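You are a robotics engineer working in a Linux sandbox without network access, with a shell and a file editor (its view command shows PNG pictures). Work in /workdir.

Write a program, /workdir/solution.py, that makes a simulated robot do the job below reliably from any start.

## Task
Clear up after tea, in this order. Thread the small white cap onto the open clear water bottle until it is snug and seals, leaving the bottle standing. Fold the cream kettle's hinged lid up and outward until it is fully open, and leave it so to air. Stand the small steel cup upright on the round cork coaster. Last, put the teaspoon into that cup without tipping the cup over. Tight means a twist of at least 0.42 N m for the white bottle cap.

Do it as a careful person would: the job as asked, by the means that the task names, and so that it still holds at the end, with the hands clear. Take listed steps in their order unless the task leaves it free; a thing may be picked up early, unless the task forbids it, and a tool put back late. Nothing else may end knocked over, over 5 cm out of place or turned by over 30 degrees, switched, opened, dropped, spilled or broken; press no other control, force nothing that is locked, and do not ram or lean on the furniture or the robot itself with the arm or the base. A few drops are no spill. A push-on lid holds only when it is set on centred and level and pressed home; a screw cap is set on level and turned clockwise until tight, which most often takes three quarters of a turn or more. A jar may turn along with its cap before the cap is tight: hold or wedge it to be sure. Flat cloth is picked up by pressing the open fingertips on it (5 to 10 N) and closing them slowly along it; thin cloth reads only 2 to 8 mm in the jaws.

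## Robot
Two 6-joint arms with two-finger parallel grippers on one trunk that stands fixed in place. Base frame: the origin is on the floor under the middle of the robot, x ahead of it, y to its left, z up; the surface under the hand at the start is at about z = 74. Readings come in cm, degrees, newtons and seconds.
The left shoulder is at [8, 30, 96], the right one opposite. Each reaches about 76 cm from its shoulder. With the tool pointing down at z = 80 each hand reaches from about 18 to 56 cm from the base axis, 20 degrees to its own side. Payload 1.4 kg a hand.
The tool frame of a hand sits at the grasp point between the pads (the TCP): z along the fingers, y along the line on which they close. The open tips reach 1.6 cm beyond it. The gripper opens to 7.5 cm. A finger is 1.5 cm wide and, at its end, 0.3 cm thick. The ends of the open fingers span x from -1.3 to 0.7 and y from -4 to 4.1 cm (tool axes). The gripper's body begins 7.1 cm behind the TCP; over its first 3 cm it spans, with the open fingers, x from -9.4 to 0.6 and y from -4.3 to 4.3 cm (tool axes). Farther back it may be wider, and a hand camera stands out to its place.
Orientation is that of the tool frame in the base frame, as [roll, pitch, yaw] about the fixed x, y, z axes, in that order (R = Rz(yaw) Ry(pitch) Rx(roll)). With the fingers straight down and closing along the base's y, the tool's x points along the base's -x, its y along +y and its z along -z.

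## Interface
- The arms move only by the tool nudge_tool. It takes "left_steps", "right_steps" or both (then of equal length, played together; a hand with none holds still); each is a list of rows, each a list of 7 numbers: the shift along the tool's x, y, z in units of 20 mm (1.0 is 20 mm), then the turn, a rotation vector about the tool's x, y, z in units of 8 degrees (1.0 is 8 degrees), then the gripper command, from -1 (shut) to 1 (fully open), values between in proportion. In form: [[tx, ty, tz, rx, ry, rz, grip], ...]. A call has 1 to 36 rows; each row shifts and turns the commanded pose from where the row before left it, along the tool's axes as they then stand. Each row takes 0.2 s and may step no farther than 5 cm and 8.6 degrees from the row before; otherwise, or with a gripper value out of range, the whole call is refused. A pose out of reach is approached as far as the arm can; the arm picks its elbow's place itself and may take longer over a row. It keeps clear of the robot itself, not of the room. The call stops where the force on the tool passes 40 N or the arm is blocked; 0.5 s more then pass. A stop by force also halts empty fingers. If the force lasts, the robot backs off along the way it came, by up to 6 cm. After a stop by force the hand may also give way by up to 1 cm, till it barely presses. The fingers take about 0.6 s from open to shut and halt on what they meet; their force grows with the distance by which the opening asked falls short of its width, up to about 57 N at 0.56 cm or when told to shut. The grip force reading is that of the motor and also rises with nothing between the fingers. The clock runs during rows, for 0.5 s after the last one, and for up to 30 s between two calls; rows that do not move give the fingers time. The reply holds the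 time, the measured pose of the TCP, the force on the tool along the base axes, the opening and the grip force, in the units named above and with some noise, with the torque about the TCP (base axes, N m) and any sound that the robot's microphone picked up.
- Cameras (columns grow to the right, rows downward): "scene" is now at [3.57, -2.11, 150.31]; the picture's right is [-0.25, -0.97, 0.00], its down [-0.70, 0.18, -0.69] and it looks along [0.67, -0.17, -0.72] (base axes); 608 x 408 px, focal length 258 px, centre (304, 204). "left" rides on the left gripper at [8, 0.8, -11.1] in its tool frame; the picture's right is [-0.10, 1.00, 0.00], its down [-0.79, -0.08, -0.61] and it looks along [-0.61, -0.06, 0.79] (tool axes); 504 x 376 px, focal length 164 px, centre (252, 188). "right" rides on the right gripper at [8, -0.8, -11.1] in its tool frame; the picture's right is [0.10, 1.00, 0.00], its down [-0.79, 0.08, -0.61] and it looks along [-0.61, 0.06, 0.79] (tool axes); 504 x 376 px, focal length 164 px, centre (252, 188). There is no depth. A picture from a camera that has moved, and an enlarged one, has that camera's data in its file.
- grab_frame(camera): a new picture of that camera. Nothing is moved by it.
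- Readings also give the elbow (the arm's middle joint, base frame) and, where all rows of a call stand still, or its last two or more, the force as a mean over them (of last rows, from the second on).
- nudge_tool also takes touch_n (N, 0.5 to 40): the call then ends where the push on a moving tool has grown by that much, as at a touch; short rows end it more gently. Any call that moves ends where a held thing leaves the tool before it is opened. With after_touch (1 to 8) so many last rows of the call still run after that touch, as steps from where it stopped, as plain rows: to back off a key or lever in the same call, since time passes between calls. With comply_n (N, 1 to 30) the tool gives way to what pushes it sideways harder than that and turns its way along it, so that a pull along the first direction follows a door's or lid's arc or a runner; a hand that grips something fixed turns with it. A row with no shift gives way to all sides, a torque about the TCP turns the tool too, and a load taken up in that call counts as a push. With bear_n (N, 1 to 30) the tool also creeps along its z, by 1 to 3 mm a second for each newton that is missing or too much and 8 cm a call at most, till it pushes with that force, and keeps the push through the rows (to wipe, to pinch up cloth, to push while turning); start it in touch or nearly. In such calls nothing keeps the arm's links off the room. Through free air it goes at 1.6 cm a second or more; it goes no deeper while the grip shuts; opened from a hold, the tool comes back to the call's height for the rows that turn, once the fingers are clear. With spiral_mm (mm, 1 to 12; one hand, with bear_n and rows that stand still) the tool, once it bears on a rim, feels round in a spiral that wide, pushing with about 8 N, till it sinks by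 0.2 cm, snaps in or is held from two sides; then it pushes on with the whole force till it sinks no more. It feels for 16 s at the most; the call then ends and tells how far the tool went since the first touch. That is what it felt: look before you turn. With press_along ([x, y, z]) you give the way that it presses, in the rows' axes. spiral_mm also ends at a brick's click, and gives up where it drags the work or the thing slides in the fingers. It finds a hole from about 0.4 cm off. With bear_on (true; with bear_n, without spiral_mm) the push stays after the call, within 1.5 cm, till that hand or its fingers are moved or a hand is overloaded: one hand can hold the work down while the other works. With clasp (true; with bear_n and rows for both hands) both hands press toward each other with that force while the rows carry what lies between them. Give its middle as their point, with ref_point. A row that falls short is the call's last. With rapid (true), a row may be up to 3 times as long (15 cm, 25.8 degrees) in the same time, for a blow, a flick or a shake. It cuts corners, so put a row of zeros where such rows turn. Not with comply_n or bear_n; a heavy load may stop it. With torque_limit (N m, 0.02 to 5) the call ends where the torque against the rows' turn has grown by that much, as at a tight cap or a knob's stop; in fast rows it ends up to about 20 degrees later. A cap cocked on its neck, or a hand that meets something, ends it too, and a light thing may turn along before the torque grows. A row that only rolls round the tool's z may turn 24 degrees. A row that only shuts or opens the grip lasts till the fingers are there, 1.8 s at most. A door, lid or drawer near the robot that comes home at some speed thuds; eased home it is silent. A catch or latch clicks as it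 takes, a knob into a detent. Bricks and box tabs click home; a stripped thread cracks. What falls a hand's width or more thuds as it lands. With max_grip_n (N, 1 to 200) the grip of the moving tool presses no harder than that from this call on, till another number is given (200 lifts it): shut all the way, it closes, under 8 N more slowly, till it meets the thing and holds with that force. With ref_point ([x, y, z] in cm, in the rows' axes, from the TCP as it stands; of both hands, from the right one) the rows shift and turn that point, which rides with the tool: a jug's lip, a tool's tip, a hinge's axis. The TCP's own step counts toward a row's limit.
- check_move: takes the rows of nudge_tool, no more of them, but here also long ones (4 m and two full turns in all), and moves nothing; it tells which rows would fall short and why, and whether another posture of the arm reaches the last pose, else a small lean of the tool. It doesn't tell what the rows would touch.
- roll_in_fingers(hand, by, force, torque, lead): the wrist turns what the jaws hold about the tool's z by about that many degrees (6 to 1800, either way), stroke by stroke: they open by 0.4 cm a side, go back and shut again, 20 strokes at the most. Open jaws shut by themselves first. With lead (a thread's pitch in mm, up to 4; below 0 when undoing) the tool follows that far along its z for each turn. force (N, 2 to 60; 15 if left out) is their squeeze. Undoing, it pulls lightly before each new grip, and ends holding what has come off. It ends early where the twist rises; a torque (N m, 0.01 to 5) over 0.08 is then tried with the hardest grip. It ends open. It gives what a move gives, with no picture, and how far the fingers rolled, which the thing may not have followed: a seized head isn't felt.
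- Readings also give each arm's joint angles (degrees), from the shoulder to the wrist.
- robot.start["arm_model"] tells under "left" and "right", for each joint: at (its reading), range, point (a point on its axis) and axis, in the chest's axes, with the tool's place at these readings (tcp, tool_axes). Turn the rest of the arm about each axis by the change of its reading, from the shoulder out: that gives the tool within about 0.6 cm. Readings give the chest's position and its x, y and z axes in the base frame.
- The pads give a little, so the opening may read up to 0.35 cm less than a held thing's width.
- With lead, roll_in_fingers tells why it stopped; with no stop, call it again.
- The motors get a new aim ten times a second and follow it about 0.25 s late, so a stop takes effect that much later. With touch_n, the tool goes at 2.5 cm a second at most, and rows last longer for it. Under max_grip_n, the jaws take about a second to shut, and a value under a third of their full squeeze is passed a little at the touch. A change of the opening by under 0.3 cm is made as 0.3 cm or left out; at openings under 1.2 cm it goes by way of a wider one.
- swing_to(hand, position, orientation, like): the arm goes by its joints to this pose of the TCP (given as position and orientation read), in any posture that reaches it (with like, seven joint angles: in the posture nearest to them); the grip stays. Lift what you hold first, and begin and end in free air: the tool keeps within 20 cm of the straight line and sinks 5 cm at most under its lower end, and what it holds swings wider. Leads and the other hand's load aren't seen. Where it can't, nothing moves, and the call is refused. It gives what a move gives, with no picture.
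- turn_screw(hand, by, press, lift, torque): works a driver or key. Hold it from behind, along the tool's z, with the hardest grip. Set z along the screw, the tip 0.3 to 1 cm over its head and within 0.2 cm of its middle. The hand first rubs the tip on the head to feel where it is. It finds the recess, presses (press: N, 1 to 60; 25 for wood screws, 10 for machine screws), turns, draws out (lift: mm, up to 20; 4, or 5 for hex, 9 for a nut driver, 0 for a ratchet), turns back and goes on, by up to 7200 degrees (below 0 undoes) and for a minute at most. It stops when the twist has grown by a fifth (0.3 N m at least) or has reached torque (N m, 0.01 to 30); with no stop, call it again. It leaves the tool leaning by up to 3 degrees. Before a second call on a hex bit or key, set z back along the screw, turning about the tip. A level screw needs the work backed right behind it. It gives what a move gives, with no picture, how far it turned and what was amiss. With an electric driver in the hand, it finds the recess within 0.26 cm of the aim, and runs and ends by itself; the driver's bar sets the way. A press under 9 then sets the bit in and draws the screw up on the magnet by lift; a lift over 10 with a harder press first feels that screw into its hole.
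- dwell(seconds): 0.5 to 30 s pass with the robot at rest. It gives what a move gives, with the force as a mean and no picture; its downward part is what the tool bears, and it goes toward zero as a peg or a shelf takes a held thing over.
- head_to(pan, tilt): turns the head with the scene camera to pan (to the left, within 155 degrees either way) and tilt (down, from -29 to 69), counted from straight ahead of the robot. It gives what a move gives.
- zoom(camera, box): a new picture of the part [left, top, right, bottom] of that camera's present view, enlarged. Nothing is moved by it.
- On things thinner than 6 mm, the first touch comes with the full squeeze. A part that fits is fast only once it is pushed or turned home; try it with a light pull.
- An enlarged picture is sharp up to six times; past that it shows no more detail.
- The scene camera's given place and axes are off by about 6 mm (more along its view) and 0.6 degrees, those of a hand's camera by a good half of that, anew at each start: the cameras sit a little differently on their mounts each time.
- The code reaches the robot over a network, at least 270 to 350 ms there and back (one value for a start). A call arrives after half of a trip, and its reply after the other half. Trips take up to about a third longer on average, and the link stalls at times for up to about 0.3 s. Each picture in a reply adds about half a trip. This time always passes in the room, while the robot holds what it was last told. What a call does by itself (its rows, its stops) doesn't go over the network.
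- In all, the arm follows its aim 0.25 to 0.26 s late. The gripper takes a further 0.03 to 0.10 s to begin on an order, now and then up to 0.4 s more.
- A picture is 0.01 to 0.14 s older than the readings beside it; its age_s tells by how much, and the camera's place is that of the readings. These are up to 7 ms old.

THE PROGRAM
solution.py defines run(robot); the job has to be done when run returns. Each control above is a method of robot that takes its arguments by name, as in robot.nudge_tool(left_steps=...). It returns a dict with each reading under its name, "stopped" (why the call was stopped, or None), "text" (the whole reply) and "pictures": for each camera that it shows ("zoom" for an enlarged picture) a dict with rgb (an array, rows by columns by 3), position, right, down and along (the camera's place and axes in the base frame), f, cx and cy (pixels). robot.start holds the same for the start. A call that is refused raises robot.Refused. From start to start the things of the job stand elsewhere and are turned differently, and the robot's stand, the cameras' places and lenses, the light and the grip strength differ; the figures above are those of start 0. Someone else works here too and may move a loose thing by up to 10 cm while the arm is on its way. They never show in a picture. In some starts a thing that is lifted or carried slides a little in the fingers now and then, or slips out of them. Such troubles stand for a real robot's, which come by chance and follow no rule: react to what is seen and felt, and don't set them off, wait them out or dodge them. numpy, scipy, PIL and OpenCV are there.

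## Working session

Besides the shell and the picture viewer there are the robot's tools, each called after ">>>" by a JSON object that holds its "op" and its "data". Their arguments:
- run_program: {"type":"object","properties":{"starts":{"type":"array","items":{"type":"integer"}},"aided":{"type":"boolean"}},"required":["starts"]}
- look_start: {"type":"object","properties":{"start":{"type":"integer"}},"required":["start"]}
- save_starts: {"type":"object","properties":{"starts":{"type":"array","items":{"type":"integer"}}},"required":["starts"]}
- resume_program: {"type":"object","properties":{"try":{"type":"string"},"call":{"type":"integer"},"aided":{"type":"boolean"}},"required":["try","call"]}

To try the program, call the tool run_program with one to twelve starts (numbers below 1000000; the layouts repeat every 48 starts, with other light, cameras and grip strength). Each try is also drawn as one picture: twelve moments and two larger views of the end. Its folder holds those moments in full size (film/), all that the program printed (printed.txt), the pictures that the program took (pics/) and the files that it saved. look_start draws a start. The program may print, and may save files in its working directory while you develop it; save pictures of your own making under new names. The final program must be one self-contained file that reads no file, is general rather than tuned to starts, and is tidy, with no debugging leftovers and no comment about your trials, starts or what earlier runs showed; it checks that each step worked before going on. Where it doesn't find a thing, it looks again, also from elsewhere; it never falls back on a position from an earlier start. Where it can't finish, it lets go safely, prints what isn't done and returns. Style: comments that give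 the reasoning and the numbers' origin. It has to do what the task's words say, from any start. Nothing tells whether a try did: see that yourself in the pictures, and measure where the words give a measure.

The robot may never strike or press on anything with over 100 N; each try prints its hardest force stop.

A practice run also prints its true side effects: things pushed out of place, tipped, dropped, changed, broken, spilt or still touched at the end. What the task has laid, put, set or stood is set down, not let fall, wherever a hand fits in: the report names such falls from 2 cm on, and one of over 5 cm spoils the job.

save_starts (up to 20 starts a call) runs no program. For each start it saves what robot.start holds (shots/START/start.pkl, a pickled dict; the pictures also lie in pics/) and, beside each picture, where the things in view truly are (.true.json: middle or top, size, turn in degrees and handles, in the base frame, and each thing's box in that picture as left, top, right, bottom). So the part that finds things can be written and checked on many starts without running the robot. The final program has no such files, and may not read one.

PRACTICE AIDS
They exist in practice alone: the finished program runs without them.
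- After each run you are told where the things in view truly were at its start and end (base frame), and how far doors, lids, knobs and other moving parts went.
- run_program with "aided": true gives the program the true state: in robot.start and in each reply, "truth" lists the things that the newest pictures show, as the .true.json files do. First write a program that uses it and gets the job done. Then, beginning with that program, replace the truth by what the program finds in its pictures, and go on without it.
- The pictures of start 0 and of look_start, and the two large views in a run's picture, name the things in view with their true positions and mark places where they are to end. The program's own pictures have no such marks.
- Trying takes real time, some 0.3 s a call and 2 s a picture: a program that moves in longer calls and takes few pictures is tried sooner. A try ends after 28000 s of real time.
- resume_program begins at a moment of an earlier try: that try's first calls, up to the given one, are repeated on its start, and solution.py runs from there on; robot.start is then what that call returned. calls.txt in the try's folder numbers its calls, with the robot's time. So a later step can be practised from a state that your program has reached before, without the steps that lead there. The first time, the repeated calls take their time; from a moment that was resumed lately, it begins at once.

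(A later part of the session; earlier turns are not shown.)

```bash
cd /workdir && cat dev/src/50_hand.py dev/src/70_bottle.py
```

```text
# ---------------------------------------------------------------------------- one arm

class Setback(Exception):
    """An attempt didn't work; the step looks again and starts over."""


# What parts an arm from its readings: six joint offsets, the shift and tilt of its base, the wrist's
# sag at a level hand, and the shift and turn of its camera. The spreads follow the robot's data.
ERROR_USUAL = np.r_[np.zeros(11), 0.5, np.zeros(6)]
ERROR_SPREAD = np.array([1, 1, 1, 3, 3, 3, 0.8, 0.8, 0.2, 0.8, 0.8, 0.15, 0.3, 0.3, 0.3, 0.35, 0.35, 0.35])
# Measured on the joints: the lag (degrees) at which each begins to move, and its stiffness (N m a degree).
FRICTION = np.array([0.2, 0.6, 0.42, 0.38, 0.27, 0.27])
STIFFNESS = np.array([1.4, 1.4, 1.4, 0.18, 0.18, 0.18])


class Load:
    """A thing in the fingers: its pose in the tool's frame, where it was taken, and how wide it is there."""

    def __init__(self, name, held, home, width):
        self.name, self.held, self.home, self.width = name, held, home, width
        self.shape = SHAPES[name]

    def balls(self):
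        return np.array([[*self.held.at([x, 0, height / 2]), radius] for x, radius, height in self.shape.posts])

    def upright(self, place, heading):
        """The tool's pose, with this heading, that has the thing stand at `place`."""
        tool = self.held.inverse()
        return Pose(place, about(2, heading - heading_of(tool.R))) @ tool


class Arm:
    """Moves one arm in true coordinates, that is, with its calibrated errors taken out."""

    def __init__(self, rig, hand):
        self.rig, self.hand = rig, hand
        self.errors = ERROR_USUAL.copy()
        self.mount = self.read.inverse() @ View(rig.readings["pictures"][hand]).given
        self.sightings = []  # joint angles, rays and table points of each registered picture
        self.command, self.grip = self.read, 1.0
        self.engaged = False  # the fingers are on or round something
        self.load = None
        self.random = np.random.default_rng(0)

    @property
    def read(self):
        angles = self.rig.readings[self.hand + "_orientation"]
        return Pose(self.rig.readings[self.hand + "_position"],
                    Rotation.from_euler("xyz", angles, degrees=True).as_matrix())

    @property
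    def q(self):
        return inverse(self.hand, self.read)

    @property
    def pose(self):
        return self.true_pose(self.q)

    @property
    def gap(self):
        return self.rig.readings[self.hand + "_finger_gap"]

    @property
    def torque(self):
        return self.rig.readings[self.hand + "_ft_torque"]

    def base(self, errors):
        R = turned([errors[9], errors[10], 0])
        return Pose(ARM_BASE[self.hand] + errors[6:9] - R @ ARM_BASE[self.hand], R)

    @staticmethod
    def offsets(q, errors):
        sag = errors[11] * np.sin(np.radians(q[..., 1:4].sum(-1, keepdims=True)))
        return errors[:6] + sag * np.eye(6)[3]

    def true_pose(self, q, errors=None):
        errors = self.errors if errors is None else errors
        return self.base(errors) @ forward(self.hand, q + self.offsets(q, errors))

    def camera(self, q, errors=None):
        errors = self.errors if errors is None else errors
        return self.true_pose(q, errors) @ self.mount.corrected(errors[12:])

    def joints(self, pose):
        """The joint readings at which the tool truly has this pose."""
        q = inverse(self.hand, self.base(self.errors).inverse() @ pose)
        return q - self.offsets(q, self.errors)

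    def slack(self, q):
        """Room to the ends of the joints' ranges, for the motors and for the links alike."""
        return np.minimum(slack(q), slack(q + self.offsets(q, self.errors)))

    def balls(self, q=None, gap=None):
        q = self.q if q is None else q
        middles, radii = arm_balls(self.hand, q + self.offsets(q, self.errors), self.gap if gap is None else gap,
                                   self.load and self.load.balls())
        return self.base(self.errors).at(middles), radii

    def room(self, q, gap=None, but=(), touch=(), other_arm=None):
        """Clearance of the arm at joint angles q from the table, the robot itself and the known things.

        Things named in `but` don't count; those in `touch`, and the "table", don't count for the fingers.
        """
        middles, radii = self.balls(q, gap)
        is_finger = np.arange(len(radii)) < FINGER_COUNT
        gaps = {name: gap_to_posts(middles, thing.posts())
                for name, thing in self.rig.things.items() if name not in but}
        gaps["table"], gaps["trunk"] = middles[..., 2] - TABLE, gap_to_trunk(middles)
        gaps["arm"] = gap_to_balls(middles, *(other_arm or self.rig.arms[OTHER[self.hand]].balls()))
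        return np.min([gap - radii + 3.0 * is_finger * (name in touch) for name, gap in gaps.items()], 0).min(-1)

    def margin(self, poses, **how):
        """How safe true poses are, in cm of room; past 2 degrees left in a joint, 2 more count as 1 cm."""
        q = self.joints(poses)
        return np.minimum(self.room(q, **how), self.slack(q) / 2 - 1)

    def stretch(self, *poses):
        """The cost, like 0 to 2 cm of margin, of a nearly straight arm, which has no reach left for corrections."""
        return 2 * ramp(np.min([self.joints(pose)[..., 2] for pose in poses], 0) - ELBOW_STRAIGHT, 35, 0)

    def follow(self, way, push=None, **options):
        """Takes the joints through the readings `way`, a row each; returns why it was stopped, or None.

        Each joint's command runs ahead of it by its friction, and by what it takes to `push`.
        """
        last, commands = self.q, []
        lead = np.clip(inverse(self.hand, self.command) - last, -FRICTION, FRICTION)
        for q in way:
            lead, last = np.clip(lead + 8 * (q - last), -FRICTION, FRICTION), q
            commands.append(forward(self.hand, q + lead + (0 if push is None else self.give(q, push))))
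        return self.send(commands, **options)

    def send(self, commands, **options):
        """Plays commanded poses as rows; returns why it was stopped, or None."""
        longer = 3 if options.get("rapid") else 1
        path = between_poses([self.command] + commands, 4.7 * longer, 8.2 * longer)
        for first in range(0, len(path) - 1, 36):
            part = path[first:first + 37]
            rows = [[*(a.R.T @ (b.p - a.p) / 2).tolist(), *(turn_of(a.R.T @ b.R) / 8).tolist(), self.grip]
                    for a, b in zip(part, part[1:])]
            reply = self.rig.call("nudge_tool", **{self.hand + "_steps": rows}, **options)
            stopped, self.command = reply["stopped"], part[-1]
            if stopped or "out of reach" in reply["text"]:
                for arm in self.rig.arms.values() if stopped else [self]:  # a stop cuts both arms' commands short
                    arm.rest()
            self.feel_load(stopped)
            if stopped:
                return stopped
        return None

    def rest(self):
        """Makes the command known again, as rows only add to it: a swing to the present pose sets it outright."""
        now = self.rig.call("dwell", seconds=0.5)
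        self.command = self.read
        with suppress(Setback):
            self.rig.call("swing_to", hand=self.hand, position=now[self.hand + "_position"],
                          orientation=now[self.hand + "_orientation"], like=now[self.hand + "_joint angles"])

    def give(self, q, push):
        """How far the joints give under a force (N) and a torque (N m) of the tool, in base axes."""
        here = forward(self.hand, q)
        slopes = np.array([here.error_to(forward(self.hand, q + 0.1 * step)) * 10 for step in np.eye(6)])
        return slopes @ (np.asarray(push) * np.repeat([np.degrees(0.01), 1], 3)) / STIFFNESS

    def pushing(self, q, force):
        """The command that makes the tool, held at joint angles q, push with this force."""
        return forward(self.hand, q + self.give(q, np.r_[force, 0, 0, 0]))

    def slide(self, *poses, step=1.5, turn=5.0, **options):
        """Straight through true poses, by at most `step` cm and `turn` degrees in 0.2 s."""
        path = between_poses([self.pose, *poses], step, turn)
        return self.follow([self.joints(pose) for pose in path[1:]], **options)

    def glide(self, way):
        """Follows a way through free air. There, how the joints lag shows where the command truly lies."""
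        before = way[-2] if len(way) > 1 else self.q
        if self.follow(way) or self.pose.distance(self.true_pose(way[-1])) > 2:
            self.rest()
            raise Setback(f"the {self.hand} hand was held up on its way")
        lead = inverse(self.hand, self.command) - self.q
        moving = (np.abs(way[-1] - before) > 0.3) & (np.abs(self.q - before) > 0.15)
        lead = np.where(moving, (lead + FRICTION * np.sign(way[-1] - before)) / 2, lead)
        self.command = forward(self.hand, self.q + np.clip(lead, -FRICTION - 0.2, FRICTION + 0.2))

    def reach(self, pose, within=0.15, step=1.5):
        """Straight through free air to a true pose.

        The motors scatter by about 1 mm, and by twice that in height, so it may take tries.
        """
        for _ in range(6):
            self.glide([self.joints(on) for on in between_poses([self.pose, pose], step, 5.0)[1:]])
            if np.linalg.norm(self.pose.error_to(pose) * [1, 1, 0.5, 0.08, 0.08, 0.08]) < within:
                return
        self.rest()  # if something holds the hand, the tries have wound up its command

    def jaws(self, gap, squeeze=None):
        """Sets the opening; with `squeeze` (N) the jaws shut and hold with that force."""
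        self.grip = float(np.clip(2 * gap / OPEN - 1, -1, 1))
        options = {} if squeeze is None else {"max_grip_n": squeeze}
        self.rig.call("nudge_tool", **{self.hand + "_steps": [[0.0] * 6 + [self.grip]]}, **options)

    def let_go(self, gap):
        self.slide(self.pose)  # takes the strain out of the joints, which would else fling the thing
        self.jaws(gap)

    def withdraw(self, gap=None):
        """Opens to `gap`, if it is given, and backs off along the fingers till they are clear."""
        self.load = None
        if gap is not None:
            self.let_go(gap)
        self.engaged = False
        self.slide(self.pose.shifted(-7 * self.pose.R[:, 2]), step=1.0)

    def feel_load(self, stopped):
        """Notices a load that has slipped out. Till it is seen again, it is taken to lie below the hand.

        A spoon that has only rolled onto its flat side still keeps the jaws 2 mm apart.
        """
        if self.load and (self.gap < max(self.load.width - 1.0, 0.1) or "left the tool" in (stopped or "")):
            load, self.load = self.load, None
            pose = self.pose @ load.held
            self.rig.things[load.name] = Thing(load.shape, Pose([*pose.p[:2], TABLE], about(2, heading_of(pose.R))))
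            raise Setback(f"the {load.name} slipped out of the fingers")

    def route(self, goal):
        """Joint angles along a clear way to the joint angles `goal`, or None.

        The way is the shortest through a cloud of random postures, whose links are checked only
        as they are needed. It keeps 2.5 cm clear, less near an end that has less.
        """
        ends = np.array([self.q, goal])
        end_room, end_points = self.room(ends), self.true_pose(ends).p

        def clear(q):
            away = np.linalg.norm(self.true_pose(q).p[:, None] - end_points, axis=-1)
            return self.room(q) >= np.minimum(2.5, (end_room - 0.25 + 0.15 * away).min(-1))

        def between(a, b):
            return np.linspace(a, b, int(np.abs(b - a).max() / 2.5) + 2)

        if clear(between(*ends)).all():
            return between(*ends)
        for spread, count in ((1.0, 300), (2.0, 900)):
            share = np.clip(self.random.uniform(-0.3, 1.3, (count, 1)), 0, 1)
            scatter = self.random.normal(0, [12, 16, 16, 16, 10, 15], (count, 6))
            cloud = ends[0] + share * (ends[1] - ends[0]) + spread * scatter * self.random.uniform(0.2, 1, (count, 1))
            tips = self.true_pose(cloud).p
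            # Over the part of the table whose things are known, and not toward the robot's own trunk.
            fit = (self.slack(cloud) > 2) & (tips[:, 0] > 20) & (np.abs(tips[:, 1]) < 45) & clear(cloud)
            nodes = np.vstack([ends, cloud[fit]])
            cost = np.linalg.norm((nodes[:, None] - nodes) * [1, 1, 0.7, 0.5, 0.4, 0.25], axis=-1) ** 1.15
            checked = set()
            for _ in range(400):
                length, before = dijkstra(cost, indices=1, return_predecessors=True)
                if not np.isfinite(length[0]):
                    break
                way = [0]
                while way[-1] != 1:
                    way.append(before[way[-1]])
                legs = list(zip(way, way[1:]))
                blocked = [leg for leg in legs if leg not in checked and not clear(between(*nodes[list(leg)])).all()]
                if not blocked:
                    return np.vstack([between(*nodes[list(leg)]) for leg in legs])
                checked.update(legs)
                for a, b in blocked:
                    cost[a, b] = cost[b, a] = 0
        return None

    def travel(self, pose, step=3.0):
        """Goes to a pose in free air, round whatever is in the way."""
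        way = self.route(self.joints(pose))
        if way is None:
            raise Setback(f"no clear way for the {self.hand} hand")
        path, kept = forward(self.hand, way), [0]
        for k in range(1, len(way) - 1):
            if path[kept[-1]].distance(path[k + 1], per_degree=step / 7) > step:
                kept.append(k)
        self.glide(way[kept[1:] + [len(way) - 1]])
        if self.pose.distance(pose) > 0.4:
            self.reach(pose, within=0.4)

    def park(self):
        """Back and outward, where the arm hides nothing on the table from the head."""
        pose = Pose([27, 38 * SIDE[self.hand], 97], aim(15 * SIDE[self.hand]))
        if self.pose.distance(pose) > 3:
            self.travel(pose)

    def grain_misses(self, errors, ground=None):
        """How far, under these errors, the registered pictures' grain lies from where it belongs."""
        cameras = self.camera(np.array([seen[0] for seen in self.sightings]), errors)
        misses = []
        for k, (_, rays, points) in enumerate(self.sightings):
            points = points if ground is None else ground(points)
            # The angle is what is measured: 1 mm at 20 cm is about what the model leaves over.
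            scale = 0.005 * np.linalg.norm(points - cameras.p[k], axis=1, keepdims=True) + 0.1
            misses.append(((on_table(cameras[k], rays) - points)[:, :2] / scale).ravel())
        return misses

    def refit(self):
        """Fits the errors to all registered pictures; the newest, nearest to the work, counts most."""
        def misses(errors):
            *older, newest = self.grain_misses(errors)
            return np.concatenate(older + [2.5 * newest, (errors - ERROR_USUAL) / ERROR_SPREAD])

        self.errors = least_squares(misses, self.errors, x_scale=ERROR_SPREAD, max_nfev=6).x


# ---------------------------------------------------------------------------- step 1: the cap

CAP_LEANS = np.arange(0, 56, 5.0)
CAP_WIDTHS = (4.0, 4.5)  # the opening reads 4.2 on the cap, and less on the bare neck
CAP_GAP = 5.6  # the jaws' opening when they pass round the cap
NECK_SEARCH = [np.zeros(3), *0.45 * level([180, 0, 60, 240, 120, 300]), *0.8 * level([150, 330, 210, 30, 90, 270])]
CAP_TWIST = 0.72  # N m: the 0.42 that are asked, up to 0.15 of joint friction in the reading, and as much to spare


def on_cap(rig, heading, lean):
    """The left hand's grip on the cap while that is on the neck."""
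    return pinch(rig.things["bottle"].p + CAP_SEAT * UP, heading, lean)


def plan_sweeps(rig, holder):
    """For each of CAP_LEANS, the first and last heading of the left hand's widest sweep round the neck."""
    headings = np.arange(120, -150, -5.0)
    lean, heading = grid(CAP_LEANS, headings)
    poses = on_cap(rig, heading, lean)
    margins = [rig.arms["left"].margin(poses.shifted(up * UP), gap=CAP_GAP, but=["bottle", "cap"], other_arm=holder)
               for up in (-0.3, 3.2)]
    sweeps = np.zeros((len(CAP_LEANS), 2))
    for k, free in enumerate((np.minimum(*margins) > 0.5).reshape(len(CAP_LEANS), -1)):
        runs = np.flatnonzero(np.diff(np.r_[0, free, 0])).reshape(-1, 2)
        if len(runs):
            first, end = runs[np.diff(runs).argmax()]
            spare = max(0, end - first - 25) // 2  # 120 degrees are enough
            sweeps[k] = headings[first + spare], headings[end - 1 - spare]
    return sweeps


def plan_cap(rig, holder):
    """The cost of the best way to take the cap and turn it, and that way: heading, lean, first and last heading.

    The hand keeps its lean from the table to the neck, which keeps the cap level. A sweep has to
    exceed the 20 degrees or so by which the arm winds up against a tight cap.
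    """
    heading, lean = grid(range(-120, 121, 10), CAP_LEANS)
    first, last = np.resize(plan_sweeps(rig, holder), (len(lean), 2)).T
    margin = 2.0 * (first - last >= 35)
    cost = 0.015 * lean + 100 / np.maximum(first - last, 1) + 0.002 * np.abs(heading)
    if rig.cap == "off":
        arm, grips = rig.arms["left"], pinch(rig.things["cap"].p + 0.2 * UP, heading, lean)
        cost += 0.4 * arm.stretch(grips)
        for above in (grips, grips.shifted(6 * UP)):
            margin = np.minimum(margin, arm.margin(above, gap=6.5, but=["cap"], touch=["table"], other_arm=holder))
    cost = np.where(margin > 0.3, cost - margin, np.inf)
    return cost.min(), np.column_stack([heading, lean, first, last])[cost.argmin()]


def plan_hold(rig):
    """The right hand's grip on the bottle that leaves the left one the most room, and the left one's way.

    The hand lies nearly level: steeper, its body would meet the bottle. Its camera then hangs
    below it, which keeps the grip high, just under the bottle's shoulder.
    """
    arm = rig.arms["right"]
    heading, lean, spare = grid(range(-10, 130, 8), (79, 85, 91), (1.0, 1.8))
    height = 10.7 * np.sin(np.radians(lean)) - 11.9 * np.cos(np.radians(lean)) + spare
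    grips = placing([-0.3, 0, 0.7], rig.things["bottle"].p + height[:, None] * UP, aim(heading, lean))
    margin = np.minimum.reduce([arm.margin(grips.shifted(-back * level(heading)), gap=OPEN, but=but)
                                for back, but in ((0, ["bottle"]), (3.5, ["bottle"]), (7, []))])
    cost, cap_ways = np.full(len(margin), np.inf), {}
    for k in np.flatnonzero(margin > 0.3):
        cost[k], cap_ways[k] = plan_cap(rig, arm.balls(arm.joints(grips[k]), gap=6.7))
    k = best_of(np.minimum(margin, 1.2), cost, "hold the bottle and cap it")
    log("hold", heading[k], lean[k], height[k].round(1), margin[k].round(2), cost[k].round(2), "cap", cap_ways[k])
    return grips[k], cap_ways[k]


def hold_bottle(rig, grip):
    """Takes the bottle by its body where it stands, so that it can't turn with the cap.

    The open jaws pass it with 3 mm a side. The calibration is less sure than that for a level hand,
    so the last word on the grip is with the hand's own camera.
    """
    arm, ahead = rig.arms["right"], level(heading_of(grip.R))
    arm.jaws(OPEN)
    arm.travel(grip.shifted(-7 * ahead))
    grip = grip.shifted(look_again(rig, "bottle", ["scene"]).p)
    arm.reach(grip.shifted(-4 * ahead))
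    rig.picture("right")
    axes = np.array([ahead, np.cross(UP, ahead), UP])
    ways = np.block([[axes * [[1], [1], [0.7]], 0 * axes], [0 * axes[:2], 1.5 * axes[:2]]])
    seen = max((rig.look("bottle", "right", ways=ways, reach=reach, any_edge=True) for reach in (0.4, 0.8)),
               key=lambda thing: thing.fit)
    log("hand sees bottle", axes @ (seen.pose.at(11 * UP) - rig.things["bottle"].pose.at(11 * UP)), turn_of(seen.pose.R @ rig.things["bottle"].pose.R.T), seen.fit, seen.shown, tr("water bottle"))
    if not seen.is_there and np.linalg.norm(look_again(rig, "bottle", ["scene"]).p) > 0.3:
        raise Setback("the bottle isn't before the fingers")
    if seen.fit > 0.35:  # before a bright wall, one side of the clear bottle may not show
        grip = seen.pose @ rig.things["bottle"].pose.inverse() @ grip
        arm.reach(grip.shifted(-4 * ahead))
    arm.engaged = True
    arm.reach(grip, step=0.6, within=0.35)  # finer corrections would only roll the bottle along a finger
    arm.jaws(0, squeeze=HARDEST)  # the bottle is stiff, and under 35 N it would roll out at the cap's twist
    if arm.gap < 6.2:
        raise Setback("the bottle isn't between the fingers")
    # The grip shifts and tilts the bottle a little; it is the neck's place that counts from here on.
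    now = rig.look("bottle", ways=np.diag([0.5, 0.5, 0, 1.0, 1.0, 0]))
    log("held bottle", rig.things["bottle"].p, now.pose.at([0, 0, BOTTLE_HEIGHT]), now.fit, now.shown, tr("water bottle"))
    if now.is_there and now.fit > 0.8:
        rig.things["bottle"].pose = Pose([*now.pose.at([0, 0, BOTTLE_HEIGHT])[:2], TABLE], np.eye(3))


def feel_onto_neck(arm, mouth, heading):
    """Sets the cap on the neck's mouth and circles it there under 3 N. True if it drops over the neck.

    Twisting it to and fro keeps it from sticking. That has to end soon after the drop, as a twist
    back past the thread's start takes the bottle along.
    """
    def over(height, angle=0.0):
        aside = 0.3 * ramp(angle, 0, 90) * level(angle)
        return arm.load.upright(mouth + aside + height * UP, heading + 12 * (level(1.5 * angle)[0] - 1))

    def has_dropped():
        return arm.pose.at(arm.load.held.p)[2] < mouth[2] - 0.5

    arm.reach(over(0.5), within=0.15)
    arm.slide(over(-0.2), step=0.3)
    for end in range(60, 481, 60):
        arm.follow([arm.joints(over(-0.2, angle)) for angle in range(end - 45, end + 1, 15)], push=[0, 0, -3, 0, 0, 0])
        log("  ring", end, arm.pose.at(arm.load.held.p) - mouth)
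        if has_dropped():
            break
    arm.slide(arm.load.upright(mouth - 1.3 * UP, heading_of(arm.pose.R)), step=0.3)
    log("seat", end, arm.pose.at(arm.load.held.p) - mouth)
    if has_dropped():
        return True
    arm.slide(over(1.3), step=0.6)
    return False


def set_cap_on(rig, heading, lean, first):
    """Brings the cap onto the neck. It has about 1 mm of play, less than the sight's error, so it has to be felt on.

    In circles wider than a few millimetres it only sticks to the rim; so it is lifted and tried a little aside.
    """
    arm, mouth = rig.arms["left"], rig.things["bottle"].p + BOTTLE_HEIGHT * UP
    take(rig, arm, "cap", pinch(rig.things["cap"].p + 0.2 * UP, heading, lean), 6.5, CAP_WIDTHS, squeeze=45)
    arm.travel(arm.load.upright(mouth + 2 * UP, first))
    see_load(rig, arm)
    if not any(feel_onto_neck(arm, mouth + offset, first) for offset in NECK_SEARCH):
        raise Setback("the cap doesn't go over the neck")
    arm.load, rig.cap, rig.cap_turn = None, "on", 0.0
    rig.things["bottle"].shape = CAPPED_BOTTLE
    arm.let_go(CAP_GAP)


def stroke(rig, lean, start, end):
    """Takes the cap at the heading `start` and turns it toward `end`. Returns the turn, and whether it got tight.

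    The twist rises by up to 0.1 N m a degree once the cap is home, and from about 1.1 N m the cap would roll
    out of the fingers. So it is read after each piece of the stroke, and the pieces shrink as it nears its mark.
    """
    arm = rig.arms["left"]

    def sweep(start, end, step):
        return arm.joints(on_cap(rig, np.linspace(start, end, int(abs(end - start) / step) + 2), lean))[1:]

    arm.glide(sweep(heading_of(arm.pose.R), start, 6))
    arm.reach(on_cap(rig, start, lean))
    arm.jaws(0, squeeze=45)
    if arm.gap < CAP_WIDTHS[0]:
        rig.cap = "off"
        raise Setback("the cap isn't on the neck")
    way, heading, twist = np.sign(end - start), start, 0.0
    push = [0, 0, -3, 0, 0, 0] if way < 0 else None  # 3 N help the thread to take
    while (end - heading) * way > 1 and twist < CAP_TWIST + 0.15 * (way > 0):
        piece = way * min(max((CAP_TWIST + 0.2 - twist) / 0.1, 2), abs(end - heading))
        if arm.follow(sweep(heading, heading + piece, 3), push=push):
            raise Setback("the left hand lost its hold on the cap")
        heading, twist = heading + piece, -way * arm.torque[2]
    turn = abs(wrap(heading_of(arm.pose.R) - start))
    log("stroke", way, turn, twist, arm.pose.p - on_cap(rig, heading_of(arm.pose.R), lean).p, arm.gap, tr("water bottle", "white bottle cap"))
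    arm.let_go(CAP_GAP)
    return turn, twist >= CAP_TWIST


def tighten(rig, lean, first, last):
    """Turns the cap clockwise till it is tight. One high twist may be a snag, so the next grip has to meet it, too."""
    was_tight = False
    while rig.cap_turn < 900:
        turn, is_tight = stroke(rig, lean, first, last)
        if is_tight and was_tight and turn < 35:
            return
        rig.cap_turn, was_tight = rig.cap_turn + turn, is_tight
    rig.cap_turn = 0.0
    raise Setback("the cap turns without getting tight")


def cap_bottle(rig):
    """The right hand holds the bottle; the left one sets the cap on and screws it tight."""
    arm = rig.arms["left"]
    rig.locate("bottle")
    if rig.cap == "off":
        try:
            rig.locate("cap")
        except Setback:
            rig.cap = "on"  # having slipped, it may lie on the neck; the fingers will tell
            raise
    grip, (heading, lean, first, last) = plan_hold(rig)
    hold_bottle(rig, grip)
    if rig.cap == "off":
        set_cap_on(rig, heading, lean, first)
    else:
        arm.jaws(CAP_GAP)
        arm.travel(on_cap(rig, first, lean).shifted(3.2 * UP))
        arm.engaged = True
    # The thread is some 450 degrees long. A cap that jams much sooner may sit cocked, and is started anew.
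    tighten(rig, lean, first, last)
    if rig.cap_turn < 400:
        for _ in range(int(rig.cap_turn / (first - last)) + 2):
            stroke(rig, lean, last, first)
        rig.cap_turn = 0.0
        tighten(rig, lean, first, last)
    rig.cap = "tight"
    arm.withdraw()


def is_capped(rig):
    """The cap was felt to be tight, and the bottle is seen standing."""
    return rig.cap == "tight" and rig.locate("bottle").is_there
```

```bash
cd /workdir && cat dev/src/00_head.py dev/src/60_rig.py dev/src/65_find.py dev/src/85_run.py dev/src/90_debug.py; cat dev/sum.sh
```

```text
"""Clear up after tea: cap the bottle, open the kettle, cup on coaster, spoon in cup.

Lengths are in cm in the base frame; angles are in degrees unless a line says otherwise.
"""
from collections import namedtuple
from contextlib import suppress
from functools import cached_property

import cv2
import numpy as np
from scipy.optimize import least_squares
from scipy.sparse.csgraph import dijkstra
from scipy.spatial.distance import cdist
from scipy.spatial.transform import Rotation


# ---------------------------------------------------------------------------- the whole robot

class Rig:
    """The robot, its calibration and what it knows of the table."""

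    def __init__(self, robot):
        self.robot, self.readings = robot, robot.start
        self.things = {}  # where each thing that stands free was last seen
        self.cap = "off"  # then "on" the bottle's neck, then "tight"
        self.cap_turn = 0.0  # how far it has been screwed on
        self.arms = {hand: Arm(self, hand) for hand in SIDE}
        self.head_error = np.zeros(6)
        self.whole = {}  # the newest whole picture of each camera
        self.chart = None

    def call(self, name, **arguments):
        try:
            reply = getattr(self.robot, name)(**arguments)
        except self.robot.Refused as refusal:
            raise Setback(f"the robot refused {name}: {refusal}") from refusal
        if "left_position" in reply:
            self.readings = reply
        return reply

    def picture(self, camera, box=None):
        """A new view with its true pose, and with the arms masked."""
        if box is None:
            view = self.whole[camera] = View(self.call("grab_frame", camera=camera)["pictures"][camera])
        else:
            view = View(self.call("zoom", camera=camera, box=[float(edge) for edge in box])["pictures"]["zoom"])
            view.wood_tint = view.wood_tint if view.wood_seen else self.whole[camera].wood_tint
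        if camera == "scene":
            view.pose = view.given.corrected(self.head_error)
        else:
            view.pose = self.arms[camera].camera(self.arms[camera].q)
        for hand, arm in self.arms.items():
            view.hide_hand(arm.pose, arm.gap)
            if hand != camera:
                view.hide_balls(*arm.balls())
        return view

    def close_up(self, camera, points, margin=1.0):
        """A view enlarged so that it holds the points with `margin` cm to spare."""
        whole = self.whole[camera]
        pose = whole.pose if camera == "scene" else self.arms[camera].camera(self.arms[camera].q)
        points = np.reshape(points, (-1, 3))
        pixels = whole.project(points, pose)
        spare = margin * whole.f / max(((points - pose.p) @ pose.R[:, 2]).min(), 5)
        low, high = pixels.min(0) - spare, pixels.max(0) + spare
        size = whole.size * np.clip(((high - low) / whole.size).max(), 1 / 6, 1)
        corner = np.clip((low + high - size) / 2, 0, whole.size - size)
        return self.picture(camera, [*corner, *(corner + size)])

    def sight(self, arm, rough=False):
        """A whole picture from a free hand, whose grain also refines that arm's calibration."""
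        view = self.picture(arm.hand)
        found = (not rough and register(self.chart, view, rough=False)) or register(self.chart, view, rough=True)
        if found and (rough or np.linalg.norm(view.pose.error_to(found[0])[:3]) < 2.0):
            some = np.linspace(0, len(found[1]) - 1, min(40, len(found[1]) // 2)).astype(int)
            arm.sightings.append((arm.q, found[1][some], found[2][some]))
            arm.refit()
            view.pose = arm.camera(arm.q)
        return view

    def draw_chart(self, views):
        """Merges the grain in the head's views; sharper views count more."""
        layers = [(*grain(view), view.f ** 2) for view in views]
        weight = sum(shown * sharp for _, shown, sharp in layers)
        merged = sum(streaks * shown * sharp for streaks, shown, sharp in layers) / (weight + 1)
        self.chart = merged.astype(np.float32), (weight > 0).astype(np.float32)

    def calibrate(self):
        """Finds the errors of both arms and of the head's camera.

        The table's grain is the target: the head charts it, and the hands look at it from postures
        that work all joints. These lie above the bottle's height and short of the kettle.
        """
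        for arm in self.arms.values():
            arm.sightings.clear()
            arm.slide(arm.pose.shifted((98 - arm.pose.p[2]) * UP))
            arm.park()
        self.call("head_to", pan=0, tilt=55)
        self.picture("scene")
        views = [self.close_up("scene", [[18, y, TABLE], [18, y + 45, TABLE], [80, y + 22, TABLE]]) for y in (-45, 0)]
        self.draw_chart(views)
        for hand, arm in self.arms.items():
            side = SIDE[hand]
            self.sight(arm, rough=True)
            for x, y, z, heading, lean, bank in ((36, 24, 98, 65, 0, 0), (45, 22, 101, -5, 42, 0),
                                                 (43, 2, 100, -35, 22, 0), (30, 4, 98, -60, 5, 20),
                                                 (34, 16, 98, -100, 0, 0), (26, 24, 98, -20, 5, -22)):
                arm.travel(Pose([x, y * side, z], aim(heading * side, lean, bank * side)))
                self.sight(arm, rough=True)
            arm.park()
            if len(arm.sightings) < 3:
                raise Setback(f"the {hand} hand's camera shows too little of the table")
        head, arms = views[0].pose, list(self.arms.values())

        def ground(head_error):
            """Where charted points truly lie, if the head's camera is off by so much."""
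            return lambda points: on_table(head.corrected(head_error), (points - head.p) @ head.R)

        def misses(x):
            parts = [x[:6] / 0.6]
            for arm, errors in zip(arms, x[6:].reshape(2, -1)):
                parts += arm.grain_misses(errors, ground(x[:6])) + [(errors - ERROR_USUAL) / ERROR_SPREAD]
            return np.concatenate(parts)

        x = least_squares(misses, np.concatenate([np.zeros(6)] + [arm.errors for arm in arms]), max_nfev=10).x
        for arm, errors in zip(arms, x[6:].reshape(2, -1)):
            arm.errors = errors
            arm.sightings = [(q, rays, ground(x[:6])(points)) for q, rays, points in arm.sightings]
        self.head_error = x[:6]
        for view in views + [self.whole["scene"]]:
            view.pose = view.given.corrected(self.head_error)
        self.draw_chart(views)

    def mask_things(self, view, name, place=None):
        """Masks the loads and the other things; with a `place`, only things that may stand before it."""
        for other_name, other in self.things.items():
            away = np.linalg.norm((other.p - view.pose.p)[:2])
            before = place is None or (other_name != "coaster" and away < np.linalg.norm((place - view.pose.p)[:2]) + 3)
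            if other_name != name and before:
                other.hide(view)
        for arm in self.arms.values():
            if arm.load:
                balls = arm.load.balls()
                view.hide_balls(arm.pose.at(balls[:, :3]), balls[:, 3])

    def look(self, name, camera="scene", guess=None, **how):
        """Fits a thing anew in a close-up of the place where it was, or where it is guessed to be."""
        thing = guess or self.things[name]
        view = self.close_up(camera, thing.points(), 2.0)
        self.mask_things(view, name, thing.p)
        return thing.fitted(view, **how)

    def search(self, name, camera="scene"):
        """Searches all of the table that a camera shows. True if the thing is found; it is then noted."""
        if camera == "scene":
            view = self.close_up(camera, [[18, -40, TABLE], [18, 40, TABLE], [80, 0, TABLE + 23]])
        else:
            view = self.picture(camera)
        self.mask_things(view, name)
        spots = CHART[::2, ::2].reshape(-1, 3)
        spots = spots[(np.hypot(spots[:, 0], spots[:, 1]) < 86) & (np.abs(spots[:, 1]) < 52)]
        coaster = name != "coaster" and self.things.get("coaster")
        for guess in scan(view, SHAPES[name], spots):
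            if coaster and np.linalg.norm(guess.p - coaster.p) < COASTER_RADIUS:
                guess.pose = guess.pose.shifted(COASTER_HEIGHT * UP)
            thing = self.look(name, camera, guess) if guess.fit > 0.3 else guess
            # A find takes more proof than a thing in its old place; the spoon's handle alone looks like any strip.
            if thing.fit > 0.7 and thing.shown > (0.8 if name == "spoon" else 0.25):
                log("found", name, camera, thing.p, thing.fit, thing.shown, tr(NAMES[name]))
                self.things[name] = thing
                return True
        return False

    def spot(self, name, camera="scene"):
        """Looks for a thing where it was and, if it is gone, all over the table. True if its place is known.

        A thing that is merely hidden counts as still there. One that is gone stays noted as an
        obstacle, but unconfirmed.
        """
        if camera != "scene":
            self.sight(self.arms[camera])
        if name in self.things:
            before, now = self.things[name], self.look(name, camera)
            log("spot", name, camera, now.p, now.fit, now.shown, tr(NAMES[name]))
            if now.is_there:
                self.things[name] = now
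            elif now.is_gone:
                self.things[name] = Thing(before.shape, before.pose)
        return self.is_known(name) or self.search(name, camera)

    def is_known(self, name):
        return name in self.things and self.things[name].is_there

    def locate(self, name):
        """Where a thing is. If the head doesn't find it, the arms make way, and then look themselves."""
        free = [arm for arm in self.arms.values() if not arm.engaged]
        seen = self.is_known(name)
        if not seen:
            for arm in free:
                arm.park()
            seen = self.spot(name)
        for x, y, z, heading, lean in ((45, 32, 101, -10, 42), (48, 8, 103, -25, 42), (32, 15, 100, -40, 15)):
            for arm in free:
                lookout = Pose([x, y * SIDE[arm.hand], z], aim(heading * SIDE[arm.hand], lean))
                if not seen and arm.margin(lookout) > 1:
                    arm.travel(lookout)
                    seen = self.spot(name, arm.hand)
                    arm.park()
        if not seen:
            self.things.pop(name, None)
            raise Setback(f"the {name} isn't to be seen")
        return self.things[name]

    def survey(self):
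        """Brings the places of all known things up to date, as far as the head sees them."""
        for name in list(self.things):
            self.spot(name)


# ---------------------------------------------------------------------------- the job

Step = namedtuple("Step", "name do holds")
STEPS = (Step("screw the cap onto the bottle", cap_bottle, is_capped),
         Step("open the kettle's lid", open_kettle, is_open),
         Step("stand the cup on the coaster", stand_cup, is_on_coaster),
         Step("put the spoon into the cup", put_spoon, is_in_cup))
ROUNDS = 16  # one for each step, one for the last check, and the rest for setbacks


def get_bearings(rig):
    """Calibrates and finds all things, as they are in the way of the steps that don't need them."""
    rig.calibrate()
    for name in SHAPES:
        with suppress(Setback):
            rig.locate(name)


def recover(rig):
    """Lets what may have fallen come to rest, and sees what has changed before the arms move."""
    rig.call("dwell", seconds=1.0)
    rig.survey()


def give_up(rig):
    """Clears the hands. A load that can't be put back is lowered till it meets something."""
    with suppress(Setback):
        clear_hands(rig)
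    for arm in rig.arms.values():
        with suppress(Setback):
            if arm.load:
                arm.slide(arm.pose.shifted((TABLE - arm.pose.p[2]) * UP), step=0.5, touch_n=10)
            if arm.engaged:
                arm.withdraw(min(arm.gap + 2.4, OPEN))


def run(robot):
    """In each round the hands are cleared, the steps are checked in order, and the first that doesn't hold is done."""
    rig = Rig(robot)
    to_do, troubled = STEPS, False
    for rounds_left in reversed(range(ROUNDS)):
        try:
            if not rig.things:
                get_bearings(rig)
            elif troubled:
                recover(rig)
            troubled = False
            clear_hands(rig)
            rig.survey()
            to_do = list(STEPS)
            while to_do and to_do[0].holds(rig):
                to_do.pop(0)
            if not to_do:
                print("All is done.")
                return
            if rounds_left:
                log("STEP", to_do[0].name)
                to_do[0].do(rig)
        except Setback as setback:
            print(f"Setback: {setback}.")
            log("SETBACK", setback)
            troubled = True
    give_up(rig)
    print(f"Not done: {'; '.join(step.name for step in to_do)}.")

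# ---- dev only
import pickle as _pk, time as _time
_LOG = open('log.txt', 'w'); _REC = []; _TRUTH = {}; _STATE = {'n': 0, 'rig': None}
np.set_printoptions(suppress=True, linewidth=170, precision=2)
def log(*a): print(*[round(float(x), 2) if isinstance(x, (float, np.floating)) else x for x in a], file=_LOG, flush=True)
_call, _picture, _init = Rig.call, Rig.picture, Rig.__init__
def _dinit(self, robot):
    _STATE['rig'] = self
    for t in robot.start.get('truth', []): _TRUTH[t['name']] = t
    _init(self, robot)
def _dcall(self, name, **k):
    r = _call(self, name, **k); _STATE['n'] += 1
    for t in r.get('truth', []): _TRUTH[t['name']] = t
    if 'left_position' in r:
        for h in ('left', 'right'):
            if h + '_steps' in k or k.get('hand') == h:
                extra = '|'.join(l for l in r['text'].split('\n') if not l.startswith(('left_', 'right_', 'chest', 'head', 'time', 'left joints', 'right joints')))
                P = self.arms[h].pose
                log(f"  #{_STATE['n']} {r['time_s']} {h[0]} n={len(k.get(h + '_steps', []))}", P.p, 'F', r[h + '_force'], 'T', r[h + '_ft_torque'], 'g', r[h + '_finger_gap'], r[h + '_finger_force'], {a: b for a, b in k.items() if not a.endswith('_steps')} or '', extra[:330])
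    return r
def _dpicture(self, camera, box=None):
    v = _picture(self, camera, box)
    import sys
    fr = sys._getframe(1); names = []
    while fr and len(names) < 6: names.append(fr.f_code.co_name); fr = fr.f_back
    _close()
    _REC.append(dict(n=_STATE['n'], cam=camera, view=v, by=names, truth=dict(_TRUTH), zoom=box is not None,
                     arms={h: (a.pose.p, a.pose.R, a.gap, a.q) for h, a in self.arms.items()}))
    return v
def _close():
    if _REC and 'view' in _REC[-1]:
        d = _REC[-1]; v = d.pop('view')
        d.update(f=v.f, centre=v.centre, pose=(v.pose.p, v.pose.R), given=(v.given.p, v.given.R), wood=v.wood_tint, seen=cv2.imencode('.png', np.uint8(v.seen))[1])
Rig.call, Rig.picture, Rig.__init__ = _dcall, _dpicture, _dinit
_fitted=Thing.fitted
def _dfitted(self,v,*a,**k):
    t=_fitted(self,v,*a,**k); d=_REC[-1]
    if d.get('view') is v and t.fit > d.get('fit', -1) + 0.1:
        p,n,o,_=t.edges(v,0.25,k.get('any_edge',False) or t.shape.any_edge); d['draw']=(v.project(p),v.project((p+n*o[:,None])[o<9])); d['note']=f'{t.fit:.2f} {t.shown:.2f}'; d['thing']=(t.p,t.pose.R); d['fit']=t.fit; d['guess']=(self.p,self.pose.R)
        d['name']=[n for n,s in SHAPES.items() if s is t.shape or (n=='kettle' and t.shape is OPEN_KETTLE) or (n=='spoon' and t.shape is LEANING_SPOON) or (n=='bottle' and t.shape is CAPPED_BOTTLE)][0]
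    return t
Thing.fitted=_dfitted
def dump():
    _close(); rig = _STATE['rig']
    _pk.dump(dict(rec=_REC, errors={h: a.errors for h, a in rig.arms.items()}, head=rig.head_error, chart=rig.chart and [np.float16(c) for c in rig.chart]), open('rec.pkl', 'wb'))
def tr(*names): return ' '.join(f"{n}:{_TRUTH[n]['centre']} y{_TRUTH[n].get('yaw')} t{_TRUTH[n].get('tilt')}" for n in names if n in _TRUTH)
NAMES={'kettle':'kettle','bottle':'water bottle','coaster':'coaster','cup':'steel cup','spoon':'teaspoon','cap':'white bottle cap'}
_run = run
def run(robot):
    try: _run(robot)
    finally: dump()
#!/bin/bash
# sum.sh RUNPREFIX : one compact block per start
for d in /workdir/runs/$1*; do f=$d/log.txt; echo "== $(basename $d)"
grep -h "^hold\|^cap \|^hand sees\|^seat" $f | sed 's/water bottle:.*//' | tr '\n' '|' | tr -s ' '; echo
grep -h "^stroke" $f | awk '{printf "%s/%s ", $3*-$2, $4}'; grep -h "^tug" $f | tail -1 | cut -c1-30 | tr '\n' ' '; grep -h "^lid" $f | awk '{printf "L%s/%s ", $2, $3}'; echo
grep -h "^SETBACK\|plan " $f | tr '\n' '|' | cut -c1-700; echo
done
```

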